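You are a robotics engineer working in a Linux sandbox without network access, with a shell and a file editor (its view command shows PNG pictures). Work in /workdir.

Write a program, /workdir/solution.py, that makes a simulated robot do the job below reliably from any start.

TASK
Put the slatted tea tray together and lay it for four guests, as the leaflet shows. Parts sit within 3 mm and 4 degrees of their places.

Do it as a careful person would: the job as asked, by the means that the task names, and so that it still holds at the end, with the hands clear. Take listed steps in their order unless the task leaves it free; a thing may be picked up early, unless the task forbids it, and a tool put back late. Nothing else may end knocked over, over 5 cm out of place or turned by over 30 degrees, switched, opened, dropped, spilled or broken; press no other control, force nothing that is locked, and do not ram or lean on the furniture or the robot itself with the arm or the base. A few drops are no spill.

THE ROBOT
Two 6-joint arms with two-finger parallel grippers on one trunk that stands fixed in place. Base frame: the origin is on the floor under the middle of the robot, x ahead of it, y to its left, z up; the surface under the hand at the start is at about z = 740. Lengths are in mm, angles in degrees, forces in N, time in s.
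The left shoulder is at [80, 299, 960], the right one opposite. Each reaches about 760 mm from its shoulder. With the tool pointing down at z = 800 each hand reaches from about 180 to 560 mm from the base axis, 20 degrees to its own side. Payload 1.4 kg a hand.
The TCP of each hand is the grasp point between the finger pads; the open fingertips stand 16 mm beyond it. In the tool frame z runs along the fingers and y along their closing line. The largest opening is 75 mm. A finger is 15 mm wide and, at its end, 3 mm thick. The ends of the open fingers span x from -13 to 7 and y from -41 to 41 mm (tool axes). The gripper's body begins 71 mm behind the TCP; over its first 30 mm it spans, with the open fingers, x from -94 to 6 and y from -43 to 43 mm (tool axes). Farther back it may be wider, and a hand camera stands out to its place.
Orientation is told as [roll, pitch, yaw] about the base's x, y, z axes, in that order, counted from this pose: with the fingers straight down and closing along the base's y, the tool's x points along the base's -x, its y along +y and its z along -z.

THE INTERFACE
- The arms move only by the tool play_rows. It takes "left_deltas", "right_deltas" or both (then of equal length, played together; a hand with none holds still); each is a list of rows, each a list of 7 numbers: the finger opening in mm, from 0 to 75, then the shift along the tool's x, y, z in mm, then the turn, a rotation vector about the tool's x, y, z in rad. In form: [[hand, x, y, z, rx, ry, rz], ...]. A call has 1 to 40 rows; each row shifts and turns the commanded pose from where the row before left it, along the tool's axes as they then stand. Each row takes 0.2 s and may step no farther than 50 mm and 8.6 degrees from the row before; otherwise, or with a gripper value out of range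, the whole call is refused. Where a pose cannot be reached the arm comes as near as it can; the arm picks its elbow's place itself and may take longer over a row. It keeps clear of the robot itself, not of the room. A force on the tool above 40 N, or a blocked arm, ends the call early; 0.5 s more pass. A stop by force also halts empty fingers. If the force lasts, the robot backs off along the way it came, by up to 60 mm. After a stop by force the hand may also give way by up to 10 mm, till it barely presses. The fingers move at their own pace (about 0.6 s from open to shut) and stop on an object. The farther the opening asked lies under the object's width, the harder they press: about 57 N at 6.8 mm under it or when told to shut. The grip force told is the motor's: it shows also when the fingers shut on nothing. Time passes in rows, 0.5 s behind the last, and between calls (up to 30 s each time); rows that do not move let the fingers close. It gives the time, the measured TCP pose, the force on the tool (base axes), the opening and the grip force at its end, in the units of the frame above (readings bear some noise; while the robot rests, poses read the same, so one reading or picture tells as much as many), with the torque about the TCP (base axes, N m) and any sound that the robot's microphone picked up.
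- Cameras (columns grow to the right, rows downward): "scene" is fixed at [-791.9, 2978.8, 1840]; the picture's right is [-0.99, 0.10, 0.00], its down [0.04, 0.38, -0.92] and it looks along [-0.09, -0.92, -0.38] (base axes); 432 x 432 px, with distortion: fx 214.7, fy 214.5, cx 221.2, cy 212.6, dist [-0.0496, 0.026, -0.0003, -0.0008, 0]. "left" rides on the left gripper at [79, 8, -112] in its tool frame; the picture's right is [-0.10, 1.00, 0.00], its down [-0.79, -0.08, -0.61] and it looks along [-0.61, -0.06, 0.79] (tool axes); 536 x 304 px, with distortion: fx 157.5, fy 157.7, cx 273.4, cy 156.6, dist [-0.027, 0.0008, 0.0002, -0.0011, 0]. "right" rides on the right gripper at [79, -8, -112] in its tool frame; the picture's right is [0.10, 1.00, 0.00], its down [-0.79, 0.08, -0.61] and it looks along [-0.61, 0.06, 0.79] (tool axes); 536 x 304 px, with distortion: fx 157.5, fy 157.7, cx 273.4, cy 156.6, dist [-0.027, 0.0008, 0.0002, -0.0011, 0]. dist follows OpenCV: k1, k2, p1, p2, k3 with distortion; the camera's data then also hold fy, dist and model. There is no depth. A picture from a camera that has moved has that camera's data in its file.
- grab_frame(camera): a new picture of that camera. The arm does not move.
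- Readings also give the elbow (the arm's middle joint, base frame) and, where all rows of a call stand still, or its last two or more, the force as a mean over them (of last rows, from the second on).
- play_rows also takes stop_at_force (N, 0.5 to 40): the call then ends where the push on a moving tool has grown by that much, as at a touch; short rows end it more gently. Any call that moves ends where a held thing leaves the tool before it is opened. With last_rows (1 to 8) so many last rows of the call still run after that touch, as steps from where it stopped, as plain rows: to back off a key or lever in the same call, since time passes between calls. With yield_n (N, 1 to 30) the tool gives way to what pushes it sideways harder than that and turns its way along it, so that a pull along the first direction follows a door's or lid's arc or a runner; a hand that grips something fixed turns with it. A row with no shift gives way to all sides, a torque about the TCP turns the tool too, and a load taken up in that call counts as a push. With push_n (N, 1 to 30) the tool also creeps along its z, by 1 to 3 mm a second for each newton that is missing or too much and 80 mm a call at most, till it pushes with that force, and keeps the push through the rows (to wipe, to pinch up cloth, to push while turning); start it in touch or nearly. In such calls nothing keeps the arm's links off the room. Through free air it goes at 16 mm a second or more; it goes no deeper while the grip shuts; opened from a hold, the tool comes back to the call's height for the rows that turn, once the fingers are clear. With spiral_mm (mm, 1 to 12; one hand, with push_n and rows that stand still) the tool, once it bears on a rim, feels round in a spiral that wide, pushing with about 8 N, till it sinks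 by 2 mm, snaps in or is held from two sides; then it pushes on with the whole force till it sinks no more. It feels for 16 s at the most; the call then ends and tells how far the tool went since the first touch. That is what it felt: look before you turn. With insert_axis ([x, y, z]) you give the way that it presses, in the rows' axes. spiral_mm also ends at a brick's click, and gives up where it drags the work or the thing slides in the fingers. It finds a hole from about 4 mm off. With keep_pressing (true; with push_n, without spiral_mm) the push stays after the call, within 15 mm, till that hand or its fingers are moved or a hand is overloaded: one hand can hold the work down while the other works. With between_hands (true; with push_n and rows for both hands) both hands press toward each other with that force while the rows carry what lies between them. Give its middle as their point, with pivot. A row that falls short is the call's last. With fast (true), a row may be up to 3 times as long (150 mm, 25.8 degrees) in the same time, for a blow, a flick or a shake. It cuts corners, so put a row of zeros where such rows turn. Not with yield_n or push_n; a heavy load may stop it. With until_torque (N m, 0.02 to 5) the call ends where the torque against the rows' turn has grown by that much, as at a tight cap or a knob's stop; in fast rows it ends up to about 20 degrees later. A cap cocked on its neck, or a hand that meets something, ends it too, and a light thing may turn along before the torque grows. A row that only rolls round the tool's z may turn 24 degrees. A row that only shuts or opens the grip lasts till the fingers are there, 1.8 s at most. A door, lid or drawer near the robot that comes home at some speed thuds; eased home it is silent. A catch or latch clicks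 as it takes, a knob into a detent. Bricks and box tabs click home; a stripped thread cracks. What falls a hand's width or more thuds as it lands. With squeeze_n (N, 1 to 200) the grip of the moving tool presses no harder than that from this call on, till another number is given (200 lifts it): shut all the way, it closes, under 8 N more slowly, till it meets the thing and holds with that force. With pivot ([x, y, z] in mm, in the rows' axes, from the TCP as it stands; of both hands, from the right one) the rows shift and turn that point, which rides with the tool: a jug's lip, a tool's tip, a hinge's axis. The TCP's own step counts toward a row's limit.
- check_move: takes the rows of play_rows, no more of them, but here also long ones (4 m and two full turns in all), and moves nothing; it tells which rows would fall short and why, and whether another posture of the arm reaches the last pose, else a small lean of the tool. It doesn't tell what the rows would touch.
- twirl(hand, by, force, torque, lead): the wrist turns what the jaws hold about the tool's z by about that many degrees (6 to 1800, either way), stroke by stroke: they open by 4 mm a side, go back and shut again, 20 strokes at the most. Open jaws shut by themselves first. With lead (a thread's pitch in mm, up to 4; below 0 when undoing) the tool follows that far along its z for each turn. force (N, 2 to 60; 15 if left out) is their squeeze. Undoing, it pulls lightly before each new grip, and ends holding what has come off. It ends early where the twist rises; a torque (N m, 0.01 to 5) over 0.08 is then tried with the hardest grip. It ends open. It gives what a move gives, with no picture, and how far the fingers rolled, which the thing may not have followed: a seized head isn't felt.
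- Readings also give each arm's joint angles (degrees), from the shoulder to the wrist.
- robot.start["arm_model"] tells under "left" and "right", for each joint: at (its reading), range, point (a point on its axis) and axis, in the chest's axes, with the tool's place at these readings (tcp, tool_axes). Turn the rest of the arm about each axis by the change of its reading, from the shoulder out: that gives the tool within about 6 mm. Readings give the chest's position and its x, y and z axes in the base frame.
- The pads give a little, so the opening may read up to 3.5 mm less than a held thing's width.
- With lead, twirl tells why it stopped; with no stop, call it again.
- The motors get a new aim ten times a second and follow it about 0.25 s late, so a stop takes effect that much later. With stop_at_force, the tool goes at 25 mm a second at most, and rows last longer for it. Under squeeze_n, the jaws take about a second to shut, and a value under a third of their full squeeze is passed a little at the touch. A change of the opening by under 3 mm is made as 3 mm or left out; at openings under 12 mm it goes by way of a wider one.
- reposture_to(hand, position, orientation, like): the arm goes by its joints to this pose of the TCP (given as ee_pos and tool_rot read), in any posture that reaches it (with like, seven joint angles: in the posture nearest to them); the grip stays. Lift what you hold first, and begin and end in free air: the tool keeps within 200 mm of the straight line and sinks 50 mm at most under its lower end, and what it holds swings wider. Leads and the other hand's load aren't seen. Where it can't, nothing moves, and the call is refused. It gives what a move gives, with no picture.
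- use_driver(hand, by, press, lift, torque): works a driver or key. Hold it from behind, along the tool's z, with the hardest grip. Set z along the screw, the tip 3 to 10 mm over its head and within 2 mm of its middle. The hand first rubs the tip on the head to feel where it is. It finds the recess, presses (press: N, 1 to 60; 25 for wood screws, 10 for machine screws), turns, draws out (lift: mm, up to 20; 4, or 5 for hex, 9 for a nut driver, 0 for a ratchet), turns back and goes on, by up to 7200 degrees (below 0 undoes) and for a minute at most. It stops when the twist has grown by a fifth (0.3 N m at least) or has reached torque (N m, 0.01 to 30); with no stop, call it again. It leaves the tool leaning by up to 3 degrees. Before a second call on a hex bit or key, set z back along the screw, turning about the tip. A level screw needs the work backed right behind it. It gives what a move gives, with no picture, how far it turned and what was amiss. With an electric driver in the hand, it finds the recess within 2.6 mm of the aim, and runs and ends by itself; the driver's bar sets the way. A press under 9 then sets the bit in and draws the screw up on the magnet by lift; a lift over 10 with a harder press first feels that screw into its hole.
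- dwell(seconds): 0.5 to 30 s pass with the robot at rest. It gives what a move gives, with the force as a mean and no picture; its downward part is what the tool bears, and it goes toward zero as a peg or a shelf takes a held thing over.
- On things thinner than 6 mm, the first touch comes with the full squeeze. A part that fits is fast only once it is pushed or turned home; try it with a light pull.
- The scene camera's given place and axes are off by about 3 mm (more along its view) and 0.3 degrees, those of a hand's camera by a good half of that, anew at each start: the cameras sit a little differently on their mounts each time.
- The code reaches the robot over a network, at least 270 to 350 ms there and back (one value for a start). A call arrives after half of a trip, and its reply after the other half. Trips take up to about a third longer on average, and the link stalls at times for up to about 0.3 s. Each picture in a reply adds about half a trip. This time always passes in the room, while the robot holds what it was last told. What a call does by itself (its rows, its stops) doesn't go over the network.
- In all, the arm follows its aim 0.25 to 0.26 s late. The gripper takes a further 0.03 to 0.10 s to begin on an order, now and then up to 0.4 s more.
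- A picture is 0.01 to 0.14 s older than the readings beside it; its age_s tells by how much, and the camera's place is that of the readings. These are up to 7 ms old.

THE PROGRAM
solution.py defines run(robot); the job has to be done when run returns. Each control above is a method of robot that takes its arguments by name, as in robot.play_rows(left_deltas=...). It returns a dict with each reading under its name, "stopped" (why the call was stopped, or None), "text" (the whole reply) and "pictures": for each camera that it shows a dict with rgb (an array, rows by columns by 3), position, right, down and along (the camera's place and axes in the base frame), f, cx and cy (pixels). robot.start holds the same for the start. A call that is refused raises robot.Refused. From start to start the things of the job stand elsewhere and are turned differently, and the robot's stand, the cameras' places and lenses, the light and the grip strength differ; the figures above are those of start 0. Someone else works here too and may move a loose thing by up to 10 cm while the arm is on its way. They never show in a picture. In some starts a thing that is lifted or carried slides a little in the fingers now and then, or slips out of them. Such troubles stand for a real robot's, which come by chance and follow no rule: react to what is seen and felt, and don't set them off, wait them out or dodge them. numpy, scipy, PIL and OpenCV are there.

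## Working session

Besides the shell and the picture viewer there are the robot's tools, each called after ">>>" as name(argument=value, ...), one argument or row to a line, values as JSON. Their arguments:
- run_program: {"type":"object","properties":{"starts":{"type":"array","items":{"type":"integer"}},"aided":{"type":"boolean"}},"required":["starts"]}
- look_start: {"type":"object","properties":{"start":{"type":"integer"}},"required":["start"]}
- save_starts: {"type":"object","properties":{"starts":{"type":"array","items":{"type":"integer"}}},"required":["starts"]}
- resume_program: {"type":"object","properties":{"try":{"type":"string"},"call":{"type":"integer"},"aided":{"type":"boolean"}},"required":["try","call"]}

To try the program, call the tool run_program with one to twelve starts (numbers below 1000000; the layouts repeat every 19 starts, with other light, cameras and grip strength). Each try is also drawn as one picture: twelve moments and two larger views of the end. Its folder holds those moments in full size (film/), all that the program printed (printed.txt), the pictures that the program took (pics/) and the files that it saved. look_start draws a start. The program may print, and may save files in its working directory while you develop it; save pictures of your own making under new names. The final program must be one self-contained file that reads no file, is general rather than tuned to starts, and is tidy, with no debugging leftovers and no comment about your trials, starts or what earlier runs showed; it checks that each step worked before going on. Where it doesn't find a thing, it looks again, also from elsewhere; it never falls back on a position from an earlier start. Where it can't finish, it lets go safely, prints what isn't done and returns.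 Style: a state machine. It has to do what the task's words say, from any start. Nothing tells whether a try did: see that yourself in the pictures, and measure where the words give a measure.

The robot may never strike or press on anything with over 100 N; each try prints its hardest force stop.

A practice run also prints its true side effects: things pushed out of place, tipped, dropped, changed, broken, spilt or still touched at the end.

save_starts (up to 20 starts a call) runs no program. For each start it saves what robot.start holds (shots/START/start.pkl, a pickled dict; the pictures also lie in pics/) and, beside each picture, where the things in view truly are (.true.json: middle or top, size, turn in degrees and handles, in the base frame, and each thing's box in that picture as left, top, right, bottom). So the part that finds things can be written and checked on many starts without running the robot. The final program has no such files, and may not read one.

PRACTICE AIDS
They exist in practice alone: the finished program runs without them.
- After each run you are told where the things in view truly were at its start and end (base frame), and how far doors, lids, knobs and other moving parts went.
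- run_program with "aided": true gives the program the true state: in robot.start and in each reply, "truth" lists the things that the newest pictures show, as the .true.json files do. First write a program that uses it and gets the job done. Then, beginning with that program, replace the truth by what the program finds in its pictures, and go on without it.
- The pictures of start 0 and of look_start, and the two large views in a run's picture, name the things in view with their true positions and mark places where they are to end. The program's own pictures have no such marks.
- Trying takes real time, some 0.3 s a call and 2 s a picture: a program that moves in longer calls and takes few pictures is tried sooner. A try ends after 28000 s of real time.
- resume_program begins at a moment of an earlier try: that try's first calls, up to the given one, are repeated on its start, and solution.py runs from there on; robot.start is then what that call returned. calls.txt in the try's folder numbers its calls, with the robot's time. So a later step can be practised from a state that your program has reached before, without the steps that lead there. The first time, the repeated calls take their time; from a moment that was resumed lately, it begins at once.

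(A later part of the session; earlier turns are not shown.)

```bash
cd /workdir; cat src/g_job.py
```

```text
# --------------------------------------------------------------------------------------------------------------- job

PATIENCE = 450


class Goal:
    """A place that the leaflet gives for a part, in the axes of what it sits on. From `entry` above it the way down is
    narrow, and `play` is how closely the part has to be lined up there. Once let go it may be `within` of the place."""

    def __init__(self, name, shape, base, place, entry, play, within=2.5):
        self.name, self.shape, self.base, self.place = name, shape, base, place
        self.entry, self.play, self.within = entry, play, within
        self.gap = 2.5 if shape is SLAT and base else 4.5
        self.part, self.tries, self.done = None, 0, False

    @property
    def pose(self):
        return self.place if self.base is None else self.base.pose @ self.place

    def misses(self, part):
        """How far a part is off sideways, in height, in turn and in lean."""
        off = inverse(self.pose) @ part.pose
        return length(off[:2, 3]), off[2, 3], abs(wrap(heading(off), self.shape.period)) if self.shape.period else 0.0, lean(off)

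    def is_met_by(self, part, allowance=0.0):
        if part.lost:
            return False
        aside, above, turned, leaning = self.misses(part)
        within = min(2.7, self.within + 0.3 * self.tries + allowance)
        return aside < within and turned < within + 0.7 and abs(above) < 3 and leaning < 4


def on_table(shape, spot):
    return Goal("table", shape, None, spot, 8, 3.0)


def leaflet_steps(world):
    frame, top = world.frame, FRAME.height
    (teapot,), (pitcher,) = world.of(TEAPOT), world.of(PITCHER)
    return [Goal("drip pan", PAN, frame, flat(0, 0, FRAME.floor), 19, 1.2),
            *[Goal(f"slat {i + 1}", SLAT, frame, flat(40 * i - 100, 0, FRAME.ledge_top), 16, 0.7) for i in range(6)],
            Goal("pitcher", PITCHER, frame, flat(60, 35, top, 180), 7, 0.9, 1.2),
            Goal("teapot", TEAPOT, frame, flat(-60, 35, top), 7, 0.9, 1.2),
            Goal("sieve", SIEVE, pitcher, flat(0, 0, PITCHER.height - SIEVE.plug), 18, 0.9),
            Goal("lid", LID, teapot, flat(0, 0, TEAPOT.height - LID.plug), 13, 0.8),
            *[Goal(f"cup {i + 1}", CUP, frame, flat(62 * i - 93, -47, top), 7, 1.0, 1.7) for i in range(4)]]


class Job:
    """The state machine: each state is a method that returns the next one."""

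    def __init__(self, robot):
        self.robot, self.hands = robot, [Hand(robot, "left"), Hand(robot, "right")]
        self.world = World(self.hands)
        self.goals = leaflet_steps(self.world)
        self.hand, self.parked = self.hands[0], set()
        self.goal = self.stop = self.part = self.grips = self.grip = self.turn = None
        self.banned, self.searches = [], 0

    def run(self):
        state, patience = self.survey, PATIENCE
        while state and patience > -10:
            patience -= 1
            try:
                state = state() if patience else self.give_up
            except Trouble as trouble:
                print(f"{state.__name__}: {trouble}")
                state = self.recover if patience > 0 and state not in (self.give_up, self.finish) else self.give_up
                patience = patience if state == self.recover else min(patience, 0)
        undone = [goal.name for goal in self.goals if not goal.done]
        print("Not done: " + ", ".join(undone) if undone else "The tray is laid.")

    # ---- states

    def survey(self):
        for hand in self.hands:
            hand.anchor(hand.q)
            self.world.look(hand, self.robot.start["pictures"][hand.side])
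        for hand in self.hands:
            self.sweep(hand, 480, (-40, -5, 30, 65))
        for spin in (-70, 70) if not self.world.frame.lost else ():
            self.view(self.world.frame.pose[:3, 3], 270, spin)
        return self.choose

    def choose(self):
        """Take the first step that is not done, or no longer, and the part for it that is easiest to get."""
        for goal in self.goals:
            if goal.done and goal.shape not in (PAN, SLAT) and goal.part.in_view:
                goal.done = goal.is_met_by(goal.part, 1.0)
        goal = next((goal for goal in self.goals if not goal.done), None)
        if goal is None:
            return self.inspect
        if goal is not self.goal:
            self.goal, self.banned, self.searches = goal, [], 0
        taken = [other.part for other in self.goals if other.done]
        parts = [part for part in self.world.of(goal.shape) if part not in taken and not part.lost]
        if goal.base.lost or not parts:
            return self.search
        for other, part in product(self.goals, parts):
            if other.shape is goal.shape and not other.done and other.is_met_by(part):
                self.settle(other, part)
                return self.choose
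        if goal.tries > 7:
            return self.give_up
        target = goal.pose
        plans = {part: Planner(self.world, part).plan(target, self.banned) for part in parts}
        self.part = min(plans, key=lambda part: plans[part].cost - 1000 * part.astray - 40 * (part is self.part))
        plan, load = plans[self.part], self.world.load_on(self.part)
        if load:
            self.part, plan = load, Planner(self.world, load).plan(load.pose, self.banned, direct=False)
        if plan.cost == np.inf:
            print(f"no way to take the {self.part.shape.name} to its place")
            self.part.misses += 1
            return self.search
        if self.part.hits < 2:
            return self.confirm
        _, hand, self.grips, self.grip, spot = plan
        self.stop = None if spot is None else goal if spot is target else on_table(self.part.shape, spot)
        self.use(hand)
        return self.reach

    def confirm(self):
        """Look from a safe height at a part that has been seen only once, before the hand comes down near it."""
        self.part.hits += 1
        self.view(self.part.middle, 250)
        return self.choose

    def search(self):
        """Look for what is missing: from all sides where it was last, as it may have fallen over, then all over the table."""
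        self.searches += 1
        if self.searches > 8:
            return self.give_up
        wanted = [part.shape for part in (self.goal, self.goal.base, self.part) if part]
        lost = [part for part in self.world.parts if part.lost and part.shape in wanted]
        for part, attempt in product(lost, range(2)):
            if part.lost and part.local is not None:
                pictures = self.circle(part, 36 * attempt + 13 * self.searches)
                self.world.locate(part, self.hand, pictures)
        for hand in self.hands:
            if not lost or any(part.lost for part in lost):
                pictures = self.sweep(hand, (620, 260, 430)[self.searches % 3], np.arange(-70, 95, 32) + 5 * self.searches)
                for part in lost:
                    self.world.locate(part, hand, pictures)
        return self.choose

    def reach(self):
        """Bring the open hand over the part and make sure that the part is still there."""
        hand, part, grips = self.hand, self.part, self.grips
        planner, planned = Planner(self.world, part), part.pose
        hand.opening = planner.pick_opening(grips)
        expected = planner.pick_costs(hand, grips, part.resting, hand.opening)[self.grip]
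        self.banned.append((hand, grips, self.grip))
        hand.follow(Planner(self.world).route(hand, raised(self.grasp_pose(), self.entry() + 40)))
        for _ in range(2):
            self.world.check_heading(hand, self.world.look(hand), part)
            if part.in_view or part.lost or part.fallen:
                break
            hand.rise(25)
        else:
            part.misses += 1
        if part.lost or differ(part.shape, planned, part.pose, 15, 12):
            self.banned.pop()
            return self.choose
        costs = Planner(self.world, part).pick_costs(hand, grips, part.resting, hand.opening)
        if costs[self.grip] == np.inf or costs[self.grip] > expected + 30 and len(self.banned) < 3:
            return self.choose
        return self.grasp

    def grasp(self):
        hand, part, grips, world = self.hand, self.part, self.grips, self.world
        if not self.line_up(lambda: raised(self.grasp_pose(), self.entry()), 2.0, 4):
            raise Trouble(f"the {part.shape.name} is not where it was")
        self.line_up(self.grasp_pose, 1.5, 4)
        hand.fingers(0, squeeze_n=grips.squeeze)
        if not self.holds():
            raise Trouble(f"the fingers closed to {hand.width} mm on the {part.shape.name}")
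        self.banned.pop()
        for goal in self.goals:
            goal.done &= goal.part is not part
        world.attach(part, hand)
        part.misses = 0
        world.blur(part, (1, 1.5, 0.7, 1, 1, 1.5))
        give = difference(grips.approach[self.grip], grips.held[self.grip])
        options = [inverse(nudge(give * share)) @ part.local for share in (1, 0.66, 0.33, 0)]
        hand.rise(max(35, self.goal.entry + 15), 40)
        if length(give) > 1:
            part.local = options[0]
            world.find_in_hand(hand, hand.picture(), part, options)
            world.blur(part, LOOSE / 2)
        return self.carry

    def carry(self):
        """Bring the part over its next stop, unless it has come to sit so in the fingers that it cannot go there."""
        hand, part, stop = self.hand, self.part, self.stop
        self.world.look(hand)
        self.check_hold()
        if stop is None or stop.base and (stop.base.lost or lean(part.local @ self.grips.held[self.grip]) > 15):
            return self.put_aside
        planner, held = Planner(self.world, part), part.local
        self.turn = planner.turn_for(hand, stop.pose, self.grips.release)
        if self.turn is None:
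            return self.put_aside
        hand.follow(planner.route(hand, raised(self.place_pose(), stop.entry + (32 if part.shape is PAN else 18))), 110)
        self.world.blur(part, (1, 0.2, 1, 0.3, 1.5, 0.3))
        self.world.look(hand)
        self.check_hold()
        if stop.base and stop.base.lost or differ(part.shape, held, part.local, 12, 10):
            return self.carry
        return self.set_down if stop.base else self.set_aside

    def put_aside(self):
        """Find a spot on the table for a held part that cannot go to its place as it is held."""
        spot = Planner(self.world, self.part).spot_for(self.hand, self.grips.release)
        if spot is None:
            self.lay_down()
            return self.search
        self.stop = on_table(self.part.shape, spot)
        return self.carry

    def set_aside(self):
        """Lower the part onto the table; one that has to be let go leaning tips upright by itself."""
        hand = self.hand
        self.line_up(lambda: raised(self.place_pose(), self.stop.entry), self.stop.play, 3)
        self.check_hold()
        if not hand.held_up:
            hand.shift(raised(self.place_pose(), -3.5), 14, learn=False)
            self.world.look(hand)
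        if lean(self.stop.pose) < 3:
            return self.let_go
        self.world.drop(self.part)
        hand.fingers(self.grips.release)
        hand.shift(raised(hand.pose @ flat(0, 0, -25), 5), 20, learn=False)
        hand.rise(50)
        return self.search

    def set_down(self):
        """Line the part up just over its place and lower it, until it is seen to sit there."""
        hand, part, stop = self.hand, self.part, self.stop
        stop.tries += 1
        if part.shape is PAN:
            self.line_up(lambda: raised(self.place_pose(), FRAME.height - FRAME.floor + 3), 3.0, 3)
        for attempt in range(5):
            steady = self.line_up(lambda: raised(self.place_pose(), stop.entry), stop.play, 6)
            self.check_hold()
            if hand.held_up:
                hand.rise(30, 30)
                break
            if not steady:
                raise Trouble(f"the {part.shape.name} or its place has shifted")
            hand.shift(raised(self.place_pose(), -3.5), 14, learn=False)
            self.world.look(hand)
            if stop.entry > 10 and stop.misses(part)[1] > stop.gap:
                self.feel_in()
            aside, above, turned, _ = stop.misses(part)
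            if above < stop.gap and aside < max(stop.play, 1.3) + 0.15 * attempt + (stop.entry > 10) and turned < 1.5 + stop.play:
                return self.let_go
            if attempt == 4 and aside < 4 and above < 12:
                return self.let_go
            hand.rise(stop.entry + 6, 30)
            self.world.look(hand)
        self.banned.append((hand, self.grips, self.grip))
        return self.put_aside

    def let_go(self):
        hand, part, stop = self.hand, self.part, self.stop
        sits = stop.misses(part)[1] < stop.gap and not hand.held_up
        self.world.attach(part, stop.base)
        self.world.blur(part, (0.8, 0.8, 1.5, 1.5, 1.5, 1) if sits else LOOSE)
        if stop.entry < 10 or sits and part.shape is not SLAT:
            self.world.seat(part, stop.place[2, 3] if stop.base else TABLE)
        hand.fingers(self.grips.release)
        hand.rise(self.grips.entry + 8, 30)
        return self.check

    def check(self):
        """Look at the part that was let go from two heights and, if that leaves a doubt, from the sides."""
        hand, part, stop = self.hand, self.part, self.stop
        hand.opening = WIDE_OPEN
        for height in (10, 35):
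            hand.rise(height)
            self.world.check_heading(hand, self.world.look(hand), part)
        for spin in (40, -40):
            if not part.in_view or stop.base and not stop.is_met_by(part):
                self.view(stop.pose[:3, 3], 190, spin)
        return self.choose

    def inspect(self):
        """Look the finished tray over, and go back to whatever has shifted."""
        for x in (-50, 50):
            self.view(apply(self.world.frame.pose, np.array([[x, 0, FRAME.height]]))[0], 220)
        for goal in self.goals:
            goal.done = goal.shape in (PAN, SLAT) or goal.is_met_by(goal.part, 1.0)
        return self.finish if all(goal.done for goal in self.goals) else self.choose

    def finish(self):
        for hand in self.hands:
            self.park(hand)

    def recover(self):
        """After trouble: carry on with a part that is still held, or else open the hand, back off and look again."""
        hand, part = self.hand, self.part
        carried = part and part.parent is hand
        if carried and self.holds():
            self.world.blur(part, LOOSE / 2)
            hand.back_off(20)
            return self.carry
        if carried:
            self.world.drop(part)
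            self.searches = 0
        if hand.opening < WIDE_OPEN:
            hand.fingers(hand.opening or self.grips.opening)
        hand.back_off(np.clip(TABLE + 200 - hand.pose[2, 3], 0, 70))
        hand.opening = WIDE_OPEN
        if carried:
            return self.search
        self.world.look(hand)
        if part and part.local is not None and part.astray and not part.in_view:
            part.misses += 1
        return self.choose

    def give_up(self):
        """Set down what is held, open the hand and move clear."""
        if self.part and self.part.parent is self.hand:
            self.lay_down()
        return self.finish

    # ---- what the states are made of

    def grasp_pose(self):
        return self.part.resting @ self.grips.approach[self.grip]

    def entry(self):
        return self.grips.entry + 22 * (10 < lean(self.part.pose) and isinstance(self.grips, Grips))

    def place_pose(self):
        return self.stop.pose @ self.turn @ inverse(self.part.local)

    def holds(self):
        return -6 < self.hand.width - self.grips.width < (12 if self.grips.least_cost else 3.5) and self.hand.width > 2

    def check_hold(self):
        if not self.holds():
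            raise Trouble(f"the {self.part.shape.name} has left the fingers")

    def settle(self, goal, part):
        goal.part, goal.done, part.covered = part, True, part.shape is PAN
        self.world.attach(part, goal.base)
        self.world.seat(part, goal.place[2, 3])

    def line_up(self, target, play, tries):
        """Move to a pose that the pictures keep correcting; each correction is made on a short way down from above,
        since the joints stick in very small steps. Returns whether the part stayed in its place."""
        hand, first, held_up = self.hand, target(), 0
        for attempt in range(tries):
            if attempt:
                hand.shift(raised(target(), 8), 40, learn=False)
            hand.shift(target(), 25 if attempt else 40)
            self.world.look(hand)
            held_up += hand.held_up
            if held_up > 1 or self.part.lost or length(target()[:3, 3] - first[:3, 3]) > 12:
                return False
            off = target() @ inverse(hand.pose)
            ends = apply(hand.pose, np.zeros((1, 3))) if self.part.parent is not hand else apply(self.part.pose, sole(self.part.shape))
            if length((apply(off, ends) - ends)[:, :2]).max() < play and abs((apply(off, ends) - ends)[:, 2].mean()) < 2:
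                break
        return True

    def feel_in(self):
        """Slide a part that has caught on an edge round its place, bearing lightly on it, so that it drops in."""
        hand, angle = self.hand, np.radians(np.arange(0, 720, 45))
        radius = 3.5 * np.sin(angle / 4) ** 0.5
        way = [flat(r * np.cos(a), r * np.sin(a), -5) @ self.place_pose() for r, a in zip(radius, angle)]
        hand.follow(hand.joints_for(np.array(way + [raised(self.place_pose(), -3)]))[0], 10, learn=False)
        self.world.blur(self.part, (0.7, 0.3, 0.7, 0.5, 2, 0.5))
        self.world.blur(self.stop.base, (1, 1, 0, 0, 0, 0.5))
        self.world.look(hand)

    def lay_down(self):
        """Lower the held part, as it is, onto whatever is under it, and let it go."""
        hand, part = self.hand, self.part
        gap = -Planner(self.world, part).depths(apply(part.pose, part.shape.surface), 0)[0]
        hand.shift(raised(hand.pose, -gap - 1), 25, learn=False)
        self.world.drop(part)
        hand.fingers(self.grips.release)
        hand.rise(self.grips.entry + 20, 30)

    def use(self, hand):
        """Make room for one arm by parking the other."""
        for other in self.hands:
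            if other is not hand:
                self.park(other)
        self.hand = hand
        self.parked.discard(hand)

    def park(self, hand):
        if hand not in self.parked:
            self.hand, hand.opening = hand, WIDE_OPEN
            hand.follow(Planner(self.world).route(hand, flat(205, 510 * hand.sign, 1000, 55 * hand.sign) @ pose(R=DOWN)), 200)
            self.parked.add(hand)

    def view(self, point, height, spin=0.0, hands=None, fallen=None):
        """Look at a point with the nearest hand that can."""
        planner = Planner(self.world)
        for hand in hands or sorted(self.hands, key=lambda hand: length(point - hand.shoulder)):
            tool = planner.viewpoint(hand, point, height, spin)
            if tool is not None:
                self.use(hand)
                hand.opening = WIDE_OPEN
                hand.follow(planner.route(hand, tool), 200)
                return self.world.look(hand, fallen=fallen)

    def circle(self, part, start):
        """Pictures from all round the place where a lost part is thought to be."""
        middle, fallen = part.middle, None if part is self.world.frame else part.shape
        views = [self.view(middle + turn(2, start + 72 * i) @ (75, 0, 0), 230, 20 * i - 40, fallen=fallen) for i in range(5)]
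        return list(filter(None, views))

    def sweep(self, hand, radius, bearings):
        """Pictures along an arc round a shoulder."""
        points = turn(2, hand.sign * np.array(bearings)) @ (radius, 0, TABLE - hand.shoulder[2]) + hand.shoulder
        return list(filter(None, [self.view(point, 330, hands=[hand]) for point in points if self.world.among_kit(point)]))


def run(robot):
    Job(robot).run()
```

```bash
cd /workdir; cat src/e_world.py
```

```text
# ------------------------------------------------------------------------------------------------------------- world

SEATED = np.array([0, 0, 0.2, 0.15, 0.15, 0])
LOOSE = np.array([6, 6, 2.5, 4, 4, 6.0])
SCALE_DOUBT = 0.008
KIT_RADIUS = 780.0
LEAFLET_HEIGHT, LEAFLET_SLOPE = 270.0, 2.0
MAP_CORNER, MAP_SIZE, CELL, GRID = np.array([0.0, -1100.0]), np.array([1100, 2200]), 10, 2


def cells_under(points, size):
    return tuple(np.moveaxis(((points[..., :2] - MAP_CORNER) / size).astype(int).clip(0, MAP_SIZE // size - 1), -1, 0))


def relief(parts):
    """A fine map of how high the table and these parts on it stand."""
    heights = np.full(MAP_SIZE // GRID, TABLE, np.float32)
    for part in parts:
        if not isinstance(part.parent, Hand):
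            points = apply(part.pose, part.shape.skin if lean(part.pose) < 30 else part.shape.surface)
            np.maximum.at(heights, cells_under(points, GRID), points[:, 2])
    return heights


def differ(shape, A, B, shift, angle):
    """Whether two poses of a shape lie more than a shift or an angle apart."""
    change = inverse(A) @ B
    return length(change[:3, 3]) > shift or max(lean(change), abs(heading(change)) if shape.period else 0) > angle


def carry_over(T):
    """Turns a small motion of a frame into that of a frame which sits at T in it."""
    back = T[:3, :3].T
    return np.block([[back, -np.radians(back @ np.cross(np.eye(3), T[:3, 3]))], [np.zeros((3, 3)), back]])


class Part:
    """A part lies on the table (no parent), sits on another part, or is in a hand."""

    def __init__(self, shape, slot):
        self.shape, self.slot = shape, slot
        self.parent, self.local = None, None
        self.hits = self.misses = 0
        self.in_view = self.covered = False

    @property
    def pose(self):
        if self.local is None:
            raise Trouble(f"it is not known where the {self.shape.name} is")
        return self.local if self.parent is None else self.parent.pose @ self.local

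    @property
    def middle(self):
        return apply(self.pose, self.shape.middle[None])[0]

    @property
    def resting(self):
        """The pose, upright unless the part clearly leans."""
        return upright(self.pose) if lean(self.pose) < 6 else self.pose

    @property
    def stands_on_table(self):
        return self.parent is None and abs(self.local[2, 3] - TABLE) < 2 and lean(self.local) < 2

    @property
    def astray(self):
        """Whether the part leans, or lies on something other than the table."""
        return self.pose[2, 3] > TABLE + 5 or lean(self.pose) > 6

    @property
    def fallen(self):
        return lean(self.pose) > 45

    @property
    def lost(self):
        return self.local is None or self.misses > 0


class World:
    """A Kalman filter over the arms' errors and the parts' poses, and a map of where the table is bare."""

    def __init__(self, hands):
        n = len(ARM_ERRORS)
        self.hands = hands
        for i, hand in enumerate(hands):
            hand.slot, hand.parent = slice(n * i, n * i + n), None
        shapes = [shape for shape in SHAPES for _ in range(shape.count)]
        self.parts = [Part(shape, slice(2 * n + 6 * i, 2 * n + 6 * i + 6)) for i, shape in enumerate(shapes)]
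        self.covariance = np.diag(np.r_[ARM_ERRORS, ARM_ERRORS, np.zeros(6 * len(shapes))] ** 2)
        self.frame = self.parts[0]
        cells = (np.moveaxis(np.indices(MAP_SIZE // CELL), 0, -1) + 0.5) * CELL + MAP_CORNER
        self.cells = np.dstack([cells, np.full(cells.shape[:2], TABLE)])
        self.bare, self.white = np.zeros((2, *cells.shape[:2]), int)
        self.occupied = np.zeros(cells.shape[:2], bool)

    def of(self, shape):
        return [part for part in self.parts if part.shape is shape]

    def known(self):
        return [part for part in self.parts if part.local is not None]

    def load_on(self, base):
        """The lid or sieve that sits on a vessel, if there is one."""
        return next((part for part in self.known() if part.parent is base and not part.lost), None)

    def is_capped(self, base):
        """Whether a lid or sieve, on a vessel or just over it, hides its best edges."""
        return any(isinstance(base.shape, part.shape.covers) and length(part.middle - base.middle) < 90 and not part.lost
                   for part in self.known() if part.shape is not SLAT)

    def among_kit(self, points):
        """Which points are near enough to the frame not to belong to other work on the table."""
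        if self.frame.lost or self.frame.hits < 2:
            return np.ones(points.shape[:-1], bool)
        return length((points - self.frame.middle)[..., :2]) < KIT_RADIUS

    # ---- the filter

    def motion(self, thing):
        """How a part or a hand moves, in its own axes, per unit of the filter's state."""
        J = np.zeros((6, len(self.covariance)))
        if isinstance(thing, Hand):
            J[:, thing.slot] = thing.sensitivity()
        elif thing is not None:
            J = carry_over(thing.local) @ self.motion(thing.parent)
            J[:, thing.slot] += np.eye(6)
        return J

    def relative_motion(self, parts, hand):
        back, own = inverse(hand.pose), self.motion(hand)
        return np.vstack([self.motion(part) - carry_over(back @ part.pose) @ own for part in parts])

    def blur(self, part, spread):
        """Add doubt to a part's pose: in its own axes or, while it is held, in those of the tool."""
        A = carry_over(part.local if isinstance(part.parent, Hand) else np.eye(4)) * spread
        self.covariance[part.slot, part.slot] += A @ A.T

    def forget(self, part, axes, spread):
        rows = np.arange(part.slot.start, part.slot.stop)[axes]
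        self.covariance[rows, :] = self.covariance[:, rows] = 0
        self.covariance[rows, rows] = np.square(spread)

    def attach(self, part, parent):
        """Let a part move with another parent from now on."""
        local = part.pose if parent is None else inverse(parent.pose) @ part.pose
        change = np.eye(len(self.covariance))
        change[part.slot] = self.motion(part) - carry_over(local) @ self.motion(parent)
        self.covariance = change @ self.covariance @ change.T
        part.parent, part.local = parent, local

    def seat(self, part, height):
        """Take it that a part stands upright at this height over its parent."""
        part.local = flat(*part.local[:2, 3], height, heading(part.local))
        self.forget(part, [2, 3, 4], SEATED[2:5])

    def drop(self, part):
        """Take it that a part has fallen, and lies somewhere under where it was."""
        part.parent, part.local, part.misses = None, flat(*part.pose[:2, 3], TABLE, heading(part.pose)), 1
        self.forget(part, np.arange(6), SEATED + (15, 15, 0, 0, 0, 10))

    def age(self, hand):
        """An arm's wandering error fades and renews itself as the arm moves."""
        if hand.travelled:
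            kept, rows = np.exp(-0.03 - hand.travelled / 40), np.arange(hand.slot.start, hand.slot.stop)[WANDER]
            self.covariance[rows, :] *= kept
            self.covariance[:, rows] *= kept
            self.covariance[rows, rows] += (1 - kept ** 2) * ARM_ERRORS[WANDER] ** 2
            hand.errors[WANDER] *= kept
            hand.travelled = 0.0

    def absorb(self, hand, pairs):
        """Update the filter by sightings of parts."""
        parts, n = [part for part, _ in pairs], 6 * len(pairs)
        information, pull = np.zeros((n, n)), np.zeros(n)
        for i, (part, s) in enumerate(pairs):
            ray, own = np.r_[s.eye, 0, 0, 0], slice(6 * i, 6 * i + 6)
            bias = np.diag(np.r_[[length(s.eye) / 900] * 3, [min(1.0, 20 / max(part.shape.half))] * 3] ** 2)
            damping = np.linalg.inv(np.eye(6) + s.information @ (bias + np.outer(ray, ray) * SCALE_DOUBT ** 2))
            information[own, own], pull[own] = damping @ s.information, damping @ s.pull
        x = np.zeros(len(self.covariance))
        for _ in range(3):
            A, back = self.relative_motion(parts, hand), inverse(hand.camera)
            miss = np.concatenate([difference(s.seen, back @ part.pose) for part, s in pairs])
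            gain = self.covariance @ A.T @ np.linalg.inv(np.eye(n) + information @ A @ self.covariance @ A.T)
            step = gain @ (pull + information @ (A @ x - miss)) - x
            x += step
            for other in self.hands:
                other.errors += step[other.slot]
            for part in self.known():
                part.local = part.local @ nudge(step[part.slot])
        self.covariance -= gain @ information @ A @ self.covariance
        self.covariance = (self.covariance + self.covariance.T) / 2

    # ---- looking

    def look(self, hand, shot=None, fallen=None):
        """Take a picture, follow the known parts in it, and search it for the lost ones, but for a kind that may have fallen over."""
        picture = hand.picture(shot)
        self.age(hand)
        for part in self.known():
            part.in_view = False
            self.blur(part, (0.3, 0.1, 0.3, 0.25, 0.5, 0.25) if part.parent is hand else (0.04, 0.04, 0, 0, 0, 0.03))
        self.track(hand, picture, fallen)
        self.weed()
        for shapes in ((SLAT, PAN, FRAME), (TEAPOT, PITCHER, SIEVE, CUP, LID)):
            self.search(hand, picture, [shape for shape in shapes if shape is not fallen])
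        self.map_table(hand, picture)
        picture.camera = hand.camera
        return picture

    def scene(self, hand, but=()):
        back = inverse(hand.camera)
        return [(part.shape, back @ part.pose) for part in self.known() if part not in but and not part.lost]

    def fit(self, hand, picture, parts, extra=0.0):
        A, back = self.relative_motion(parts, hand), inverse(hand.camera)
        covariance = A @ self.covariance @ A.T + np.diag(np.resize(SEATED * 2 + 0.25 + extra, len(A)) ** 2)
        return align(picture, [(part.shape, back @ part.pose) for part in parts], covariance, self.scene(hand, parts))

    def track(self, hand, picture, fallen):
        back = inverse(hand.camera)
        middles = {part: (back @ part.pose)[:3, 3] for part in self.known()
                   if not part.covered and not (part.lost and part.shape is fallen and part.parent is None)}
        parts = [part for part, at in middles.items() if length(at) < 330 + 5 * max(part.shape.half) and length(at) < 750
                 and at[2] > 0.3 * length(at) - max(part.shape.half)]
        if not parts:
            return
        pairs = list(zip(parts, self.fit(hand, picture, parts)))
        good = [(part, s) for part, s in pairs if s.good and (not part.lost or s.share > 0.3 and s.agreement > 0.72)]
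        if good:
            self.absorb(hand, good)
        for part, s in pairs:
            if (part, s) not in good and s.amount > 10 and s.share > 0.25:
                spread = LOOSE * (1, 1, 0, 0, 0, 1) if part.stands_on_table else LOOSE
                wide, = self.fit(hand, picture, [part], spread)
                if wide.good and wide.support > 0.5 and wide.agreement > 0.75 and (wide.share > 0.45 or part.parent is hand):
                    self.blur(part, spread)
                    self.absorb(hand, [(part, wide)])
                    good.append((part, wide))
                elif s.agreement > 0.7 and not part.lost:
                    self.absorb(hand, [(part, s)])
                    good.append((part, s))
                elif s.share > 0.4 and s.amount > 14 and part.parent is not hand and s.eye[2] > 0.3 * length(s.eye):
                    part.misses += not (part.fallen and s.inside > 0.5 or self.is_capped(part) and s.agreement > 0.25)
            if part.parent is hand and part not in dict(good):
                good += self.find_in_hand(hand, picture, part)
        for part, s in good:
            part.hits, part.misses, part.in_view, part.sighting = part.hits + 1, 0, True, s
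            if isinstance(part.parent, Part):
                part.parent.misses = 0

    def weed(self):
        """Give up parts that are far from the kit and, of two that have come to follow the same thing, the less seen."""
        for part in self.known():
            if part.parent is None and not self.among_kit(part.middle):
                part.local, part.in_view = None, False
        for a, b in permutations(self.parts, 2):
            if a.shape is b.shape and not a.lost and b.local is not None and b.parent is None:
                if length(a.middle - b.middle) < 9 and (a.parent or a.hits >= b.hits):
                    b.local, b.in_view = None, False

    def compare(self, hand, picture, part, options, spread=LOOSE / 2):
        """Sightings of a part at some poses in the tool's axes, and a score for each."""
        others, covariance = self.scene(hand, [part]), np.diag(spread) ** 2
        tries = [align(picture, [(part.shape, inverse(hand.mount) @ option)], covariance, others)[0] for option in options]
        return tries, np.array([s.good * (s.agreement + 0.3 * s.support) * s.amount / (s.amount + 3) for s in tries])

    def find_in_hand(self, hand, picture, part, options=None):
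        """Try other poses for a held part: by default, those after a slide in the fingers and a swing between them."""
        if options is None:
            down = -hand.pose[2, :3]
            options = [pose(slide * down) @ pose((0, 0, 8), turn(1, swing)) @ flat(0, 0, -8) @ part.local
                       for slide in np.arange(0, 0.7 * part.shape.height + 1, 8) for swing in range(-45, 46, 15)]
        tries, scores = self.compare(hand, picture, part, options, LOOSE / 1.5)
        s = tries[scores.argmax()]
        if scores.max() < 0.8:
            return []
        part.local = hand.mount @ s.seen
        self.blur(part, LOOSE)
        self.absorb(hand, [(part, s)])
        return [(part, s)]

    def check_heading(self, hand, picture, part):
        """From close by, make sure of which way a lip or a spout points."""
        if part.shape.period == 360 and part.in_view and part.shape.opens_to(part.sighting.eye):
            turns = flat(0, 0, 0, np.arange(0, 360, 15))
            tries, scores = self.compare(hand, picture, part, inverse(hand.pose) @ part.pose @ turns, (0.7, 0.7, 0.7, 0.7, 0.7, 6))
            if scores.max() > max(1.02, scores[[-1, 0, 1]].max() + 0.06):
                part.local = part.local @ turns[scores.argmax()]
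                self.forget(part, [5], 10)
                self.absorb(hand, [(part, tries[scores.argmax()])])

    def expected(self, hand, picture):
        """For each colour, the pixels that the parts which are not lost account for."""
        masks = {colour: np.zeros_like(picture.blind) for colour in picture.colours}
        for shape, seen in self.scene(hand):
            solid = np.vstack([shape.extremes, shape.surface[:300]])
            for colour, mask in masks.items():
                if colour in (COLOUR[shape.contrast], "wood") or shape is SLAT:
                    picture.paint(mask, apply(seen, solid), int(shape is not SLAT or colour in ("yellow", "wood")))
        return {colour: cv2.dilate(mask, np.ones((7, 7), np.uint8)) > 0 for colour, mask in masks.items()}

    def guesses(self, hand, picture, shape, patch):
        """Poses at which a shape might make a patch; an oblong's y axis points away from the robot."""
        camera = hand.camera
        rays = picture.rays(cv2.convexHull(cv2.findNonZero(patch))[:, 0]) @ camera[:3, :3].T
        for level in self.levels(shape, camera[:3, 3], rays.mean(0)) if rays[:, 2].max() < -0.2 else ():
            ground = camera[:3, 3] + rays * (level + shape.waist - camera[2, 3]) / rays[:, 2:]
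            (x, y), sides, angle = cv2.minAreaRect(ground[:, :2].astype(np.float32))
            short, long = np.array(sorted(sides)) / 2 / sorted(shape.half)
            if not (0.45 < long < 2.6 and 0.5 < short < 2.0) or length(np.array([x, y]) - camera[:2, 3]) > 620:
                continue
            if shape.period == 180:
                yaws = [(angle + 90 * ((sides[0] > sides[1]) != (shape.half[0] > shape.half[1]))) % 180 - 180]
            else:
                yaws = np.arange(0, 360, 30) if shape.period else [0.0]
                depth = cv2.distanceTransform(np.pad(patch, 1), cv2.DIST_L2, 5)[1:-1, 1:-1]
                ray = camera[:3, :3] @ picture.rays(np.argwhere(depth > 0.8 * depth.max()).mean(0)[None, ::-1])[0]
                x, y, _ = camera[:3, 3] + ray * (level + shape.waist - camera[2, 3]) / ray[2]
            yield from (flat(x, y, level, yaw) for yaw in yaws)

    def levels(self, shape, eye, ray):
        """The heights at which a part seen along this ray may stand."""
        if shape is not FRAME and self.frame.local is not None:
            spot = apply(inverse(self.frame.pose), (eye + ray * (TABLE + FRAME.height + shape.waist - eye[2]) / ray[2])[None])[0]
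            if (np.abs(spot[:2]) < np.array(FRAME.half) + 10).all():
                return TABLE, TABLE + FRAME.floor + 1, TABLE + FRAME.ledge_top, TABLE + FRAME.height
        return TABLE,

    def candidates(self, hand, picture, shape, expected):
        """Sightings of an upright shape in the patches of its colour that no known part accounts for, with score and level."""
        colour = COLOUR[shape.contrast]
        mask = (picture.colours[colour] & ~expected[colour] & (picture.blind == 0)).astype(np.uint8)
        mask = cv2.morphologyEx(cv2.morphologyEx(mask, cv2.MORPH_CLOSE, np.ones((2, 2))), cv2.MORPH_OPEN, np.ones((3, 3)))
        guesses = [guess for patch in pieces(mask) for guess in self.guesses(hand, picture, shape, patch)]
        guesses += [raised(base.pose, base.shape.height - shape.plug) for base in self.known()
                    if shape in (SIEVE, LID) and base.in_view and isinstance(base.shape, shape.covers)]
        back, others, own = inverse(hand.camera), self.scene(hand), self.motion(hand)
        for guess in guesses:
            A = carry_over(inverse(hand.pose) @ guess) @ own
            doubt = np.sqrt(np.diag(A @ self.covariance @ A.T)).clip(0, 15)
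            spread = np.r_[9, 9, doubt[2] + 0.5, doubt[3:5] + 0.3, 4 if shape.period == 180 else 12]
            s, = align(picture, [(shape, back @ guess)], np.diag(spread) ** 2, others)
            if s.good and s.share > 0.55 and s.agreement > 0.72 and s.inside > 0.55 and s.outside < 0.35:
                yield s.agreement + 0.1 * s.share, s, guess[2, 3]

    def search(self, hand, picture, shapes):
        shapes = [shape for shape in shapes if any(part.lost and part.parent is not hand for part in self.of(shape))]
        if not shapes:
            return
        expected, pairs = self.expected(hand, picture), []
        found = [candidate for shape in shapes for candidate in self.candidates(hand, picture, shape, expected)]
        for _, s, level in sorted(found, key=lambda candidate: -candidate[0]):
            at = hand.camera @ s.fitted
            gaps = {part: length(part.middle - apply(at, s.shape.middle[None])[0]) for part in self.known()}
            free = [part for part in self.of(s.shape) if part.lost and part.parent is not hand]
            rivals = [part for part, gap in gaps.items() if gap < (12 if s.shape is SLAT else 27) and not part.lost
                      and (part.shape is s.shape or part.shape.period != 180)]
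            if not free or rivals or not self.among_kit(at[:3, 3]) or any(s.overlaps(other) for _, other in pairs):
                continue
            part = min(free, key=lambda p: gaps.get(p, 150))
            part.parent, part.local = None, flat(*at[:2, 3], level, heading(at))
            self.forget(part, np.arange(6), SEATED + (60, 60, 0, 0, 0, 15) if level == TABLE else LOOSE * (10, 10, 2, 1, 1, 2))
            part.hits, part.misses, part.in_view, part.sighting = 1, 0, True, s
            pairs.append((part, s))
        if pairs:
            self.absorb(hand, pairs)

    def locate(self, part, hand, pictures):
        """Find a lost part, however it lies, in some pictures; failing that, keep the best clue to where it is."""
        if not part.lost or part is self.frame:
            return
        evidence = Evidence(self, part.shape, pictures)
        clues = evidence.clues()
        if not len(clues):
            return
        merit, T = evidence.best_pose(clues)
        if merit < 0.8:
            part.parent, part.local = None, flat(*clues[0, :2], TABLE)
            return
        if part.shape is not SLAT and abs(T[2, 2]) > 0.95:
            T = T @ pose(part.shape.middle) @ nudge(np.r_[0, 0, 0, np.degrees(np.cross(UP, T[2, :3]) * T[2, 2])]) @ pose(-part.shape.middle)
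        part.parent, part.local, part.hits, part.misses = hand, inverse(hand.pose) @ T, len(pictures), 0
        self.forget(part, np.arange(6), 2.5 * np.r_[1, 1, 1, part.shape.wobble])
        self.attach(part, None)
        if not part.astray:
            self.seat(part, TABLE)

    def map_table(self, hand, picture):
        """Count, for each cell of the table, how often it showed bare wood or something white and unknown."""
        for part in self.known():
            if part.in_view and part.hits > 1 and part.parent is None:
                self.occupied[cells_under(apply(part.pose, part.shape.skin[::9]), CELL)] = True
        if sum(part.in_view for part in self.known()) < 3:
            return
        Q = apply(inverse(hand.camera), self.cells.reshape(-1, 3))
        pixels = picture.project(Q)
        clear = picture.shows(Q) & (length(Q) < min(800, 3.3 * (hand.camera[2, 3] - TABLE)))
        clear &= ~picture.lookup(self.expected(hand, picture)["wood"], pixels)
        wood = cv2.erode(cv2.medianBlur(picture.colours["wood"].astype(np.uint8), 5), np.ones((3, 3))) > 0
        self.bare += (clear & picture.lookup(wood, pixels)).reshape(self.bare.shape)
        self.white += (clear & picture.lookup(picture.pale, pixels)).reshape(self.bare.shape)

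    def leaflet(self):
        """How high the leaflet may stand over each cell: it is white, stands behind the frame and leans back."""
        spots = apply(inverse(self.frame.pose), self.cells) if self.frame.local is not None else 0 * self.cells
        white = (spots[..., 1] > 200) & (self.white > self.bare) & (cv2.dilate(self.occupied.astype(np.uint8), np.ones((3, 3))) == 0)
        for operation, size in ((cv2.MORPH_OPEN, 3), (cv2.MORPH_CLOSE, 7), (cv2.MORPH_OPEN, 9)):
            white = cv2.morphologyEx(white.astype(np.uint8), operation, np.ones((size, size)))
        near = (white > 0) & (np.abs(spots[..., 0]) < 350)
        if not near.any():
            return white * np.float32(LEAFLET_HEIGHT)
        depths = [spots @ turn(2, angle)[:, 1] for angle in range(-30, 31, 2)]
        depth = max((depth - depth[near].min() for depth in depths), key=lambda depth: np.exp(-depth[near] / 20).sum())
        rise = np.where(depth > -15, LEAFLET_SLOPE * (depth + 18), np.inf)
        return (cv2.dilate(white, np.ones((3, 3))) * np.minimum(rise, LEAFLET_HEIGHT)).astype(np.float32)

    def table(self):
        return cv2.morphologyEx(((self.bare > self.white) | self.occupied).astype(np.uint8), cv2.MORPH_CLOSE, np.ones((3, 3))) > 0

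    def work_area(self):
        """The cells of bare table among the places where parts have been seen."""
        hull = np.zeros(self.bare.shape, np.uint8)
        cv2.fillConvexPoly(hull, cv2.convexHull(np.argwhere(self.occupied)[:, ::-1].astype(np.int32)), 1)
        return (cv2.dilate(hull, np.ones((11, 11))) > 0) & self.table()


class Evidence:
    """What some pictures of the table say together about where a missing part lies, at whatever lean."""

    def __init__(self, world, shape, pictures):
        self.shape, self.parts = shape, [part for part in world.known() if not part.lost]
        self.heights, self.table, self.rng = relief(self.parts), world.table() & world.among_kit(world.cells), np.random.default_rng(0)
        self.views = [(picture, *self.votes(picture)) for picture in pictures]
        self.body = shape.surface[:100]

    def votes(self, picture):
        """For each pixel: whether it speaks for the part or against it, and how far off the known things are."""
        colour = COLOUR[self.shape.contrast]
        depths = np.full((2, *picture.blind.shape), 9999, np.float32)
        for part in self.parts:
            Q = apply(inverse(picture.camera) @ part.pose, np.vstack([part.shape.skin, part.shape.surface]))
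            Q = Q[Q[:, 2] > 20]
            column, row = np.clip(picture.project(Q).round(), 0, picture.size - 1).astype(int).T
            np.minimum.at(depths[int(COLOUR[part.shape.contrast] == colour)], (row, column), length(Q))
        unlike, alike = cv2.erode(depths[0], np.ones((3, 3))), cv2.erode(depths[1], np.ones((5, 5)))
        votes = np.where(picture.colours[colour], alike >= unlike, -1) * (picture.blind == 0)
        return np.pad(cv2.blur(votes.astype(np.float32), (3, 3))[1:-1, 1:-1], 1), np.minimum(unlike, alike)

    def at(self, points):
        """The votes for some points; the background beyond the table has none to give."""
        total = -2.0 * len(self.views) * (points[..., 2] < self.heights[cells_under(points, GRID)] - 2)
        for picture, votes, depths in self.views:
            eye, Q = picture.camera[:3, 3], apply(inverse(picture.camera), points)
            pixels = picture.project(Q)
            ground = eye + (points - eye) * (eye[2] - TABLE) / np.maximum(eye[2] - points[..., 2:], 1)
            seen = (Q[..., 2] > 20) & (length(Q) < picture.lookup(depths, pixels) + 5)
            total += seen * np.minimum(picture.lookup(votes, pixels), self.table[cells_under(ground, CELL)])
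        return total

    def clues(self):
        """The points in space that most pictures speak for, the best one first."""
        points = [np.zeros((1, 3))]
        for picture, votes, _ in self.views:
            rays = picture.rays(self.rng.permutation(np.argwhere(votes > 0.6))[:3000, ::-1]) @ picture.camera[:3, :3].T
            rays = rays[rays[:, 2] < -0.4]
            drops = TABLE + self.rng.uniform(0, 120, (12, len(rays), 1)) - picture.camera[2, 3]
            points.append((picture.camera[:3, 3] + rays * drops / rays[:, 2:]).reshape(-1, 3))
        points = np.vstack(points)
        votes = self.at(points)
        return points[np.argsort(-votes)[:min(300, (votes > max(0.7, 0.6 * votes.max())).sum())]]

    def scores(self, T):
        points = apply(T, self.shape.extremes), apply(T, self.body)
        gap = np.minimum(*((p[..., 2] - self.heights[cells_under(p, GRID)]).min(-1) for p in points))
        return self.at(points[1]).mean(-1) - 0.04 * np.abs(gap) - 9 * (lean(T) > self.shape.most_lean)

    def rough_poses(self, clues, at_rest):
        """Unlike poses in which the part takes in the clues, lies on something and keeps out of what is seen to be empty:
        either as it would rest on a level top, or at any lean."""
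        yaw, roll = self.rng.uniform(0, 360, (2, 4000))
        leans = self.rng.choice(self.shape.rests, 4000) if at_rest else self.rng.uniform(0, self.shape.most_lean, 4000)
        R, middle = turn(2, yaw) @ turn(0, leans) @ turn(2, roll), pose(self.shape.middle)
        T = pose(self.rng.choice(clues, len(R)) - (R @ self.rng.choice(self.body, len(R))[..., None])[..., 0], R)
        order = np.argsort(-self.scores(T))
        T = T[np.concatenate([order[leans[order] // 45 == band][:12] for band in range(5)])]
        for spread in np.geomspace(6, 1, 16):
            steps = self.rng.normal(0, spread, (len(T), 16, 6)) * (self.rng.random((len(T), 16, 6)) < 0.5)
            steps[:, 0] = 0
            steps[..., 3:] = steps[..., 5:] * T[:, None, 2, :3] * self.shape.wobble[2] if at_rest else steps[..., 3:] * self.shape.wobble
            tries = T[:, None] @ middle @ nudge(steps.reshape(-1, 6)).reshape(-1, 16, 4, 4) @ inverse(middle)
            scores = self.scores(tries)
            T, scores = tries[np.arange(len(T)), scores.argmax(1)], scores.max(1)
        chosen = []
        for i in np.argsort(-scores):
            if scores[i] > max(0.4 * scores.max(), 0) and all(differ(self.shape, T[i], other, 10, 18) for other in chosen):
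                chosen.append(T[i])
        return chosen[:9]

    def best_pose(self, clues):
        """The pose of most merit; a lip or a spout hardly shows in the rough poses, so it is tried all round."""
        def best(poses):
            return max(map(self.refined, poses), key=lambda fit: fit[0], default=(0, None))

        merit, T = best(self.rough_poses(clues, True) + self.rough_poses(clues, False))
        return best(T @ flat(0, 0, 0, np.arange(0, 360, 20))) if merit and self.shape.period == 360 else (merit, T)

    def refined(self, T):
        """The pose near by whose outline best fits all pictures, and its merit, which is less where it looks unsteady."""
        for spread in (3.0, 1.5, 0.7):
            doubt = np.diag(spread * np.r_[1, 1, 1, self.shape.wobble]) ** 2
            information, pull, found, amount = np.linalg.inv(doubt), np.zeros(6), 0.0, 15.0
            for picture, _, _ in self.views:
                back = inverse(picture.camera)
                s, = align(picture, [(self.shape, back @ T)], doubt, [(part.shape, back @ part.pose) for part in self.parts])
                information += s.information
                pull += s.pull + s.information @ difference(back @ T, s.seen)
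                found, amount = found + s.agreement * s.amount, amount + s.amount
            T = T @ nudge(np.linalg.solve(information, pull))
        unsteady = min(18, *np.abs(lean(T) - self.shape.rests))
        return found / amount + 0.4 * self.scores(T) / len(self.views) - 0.006 * unsteady, T
```

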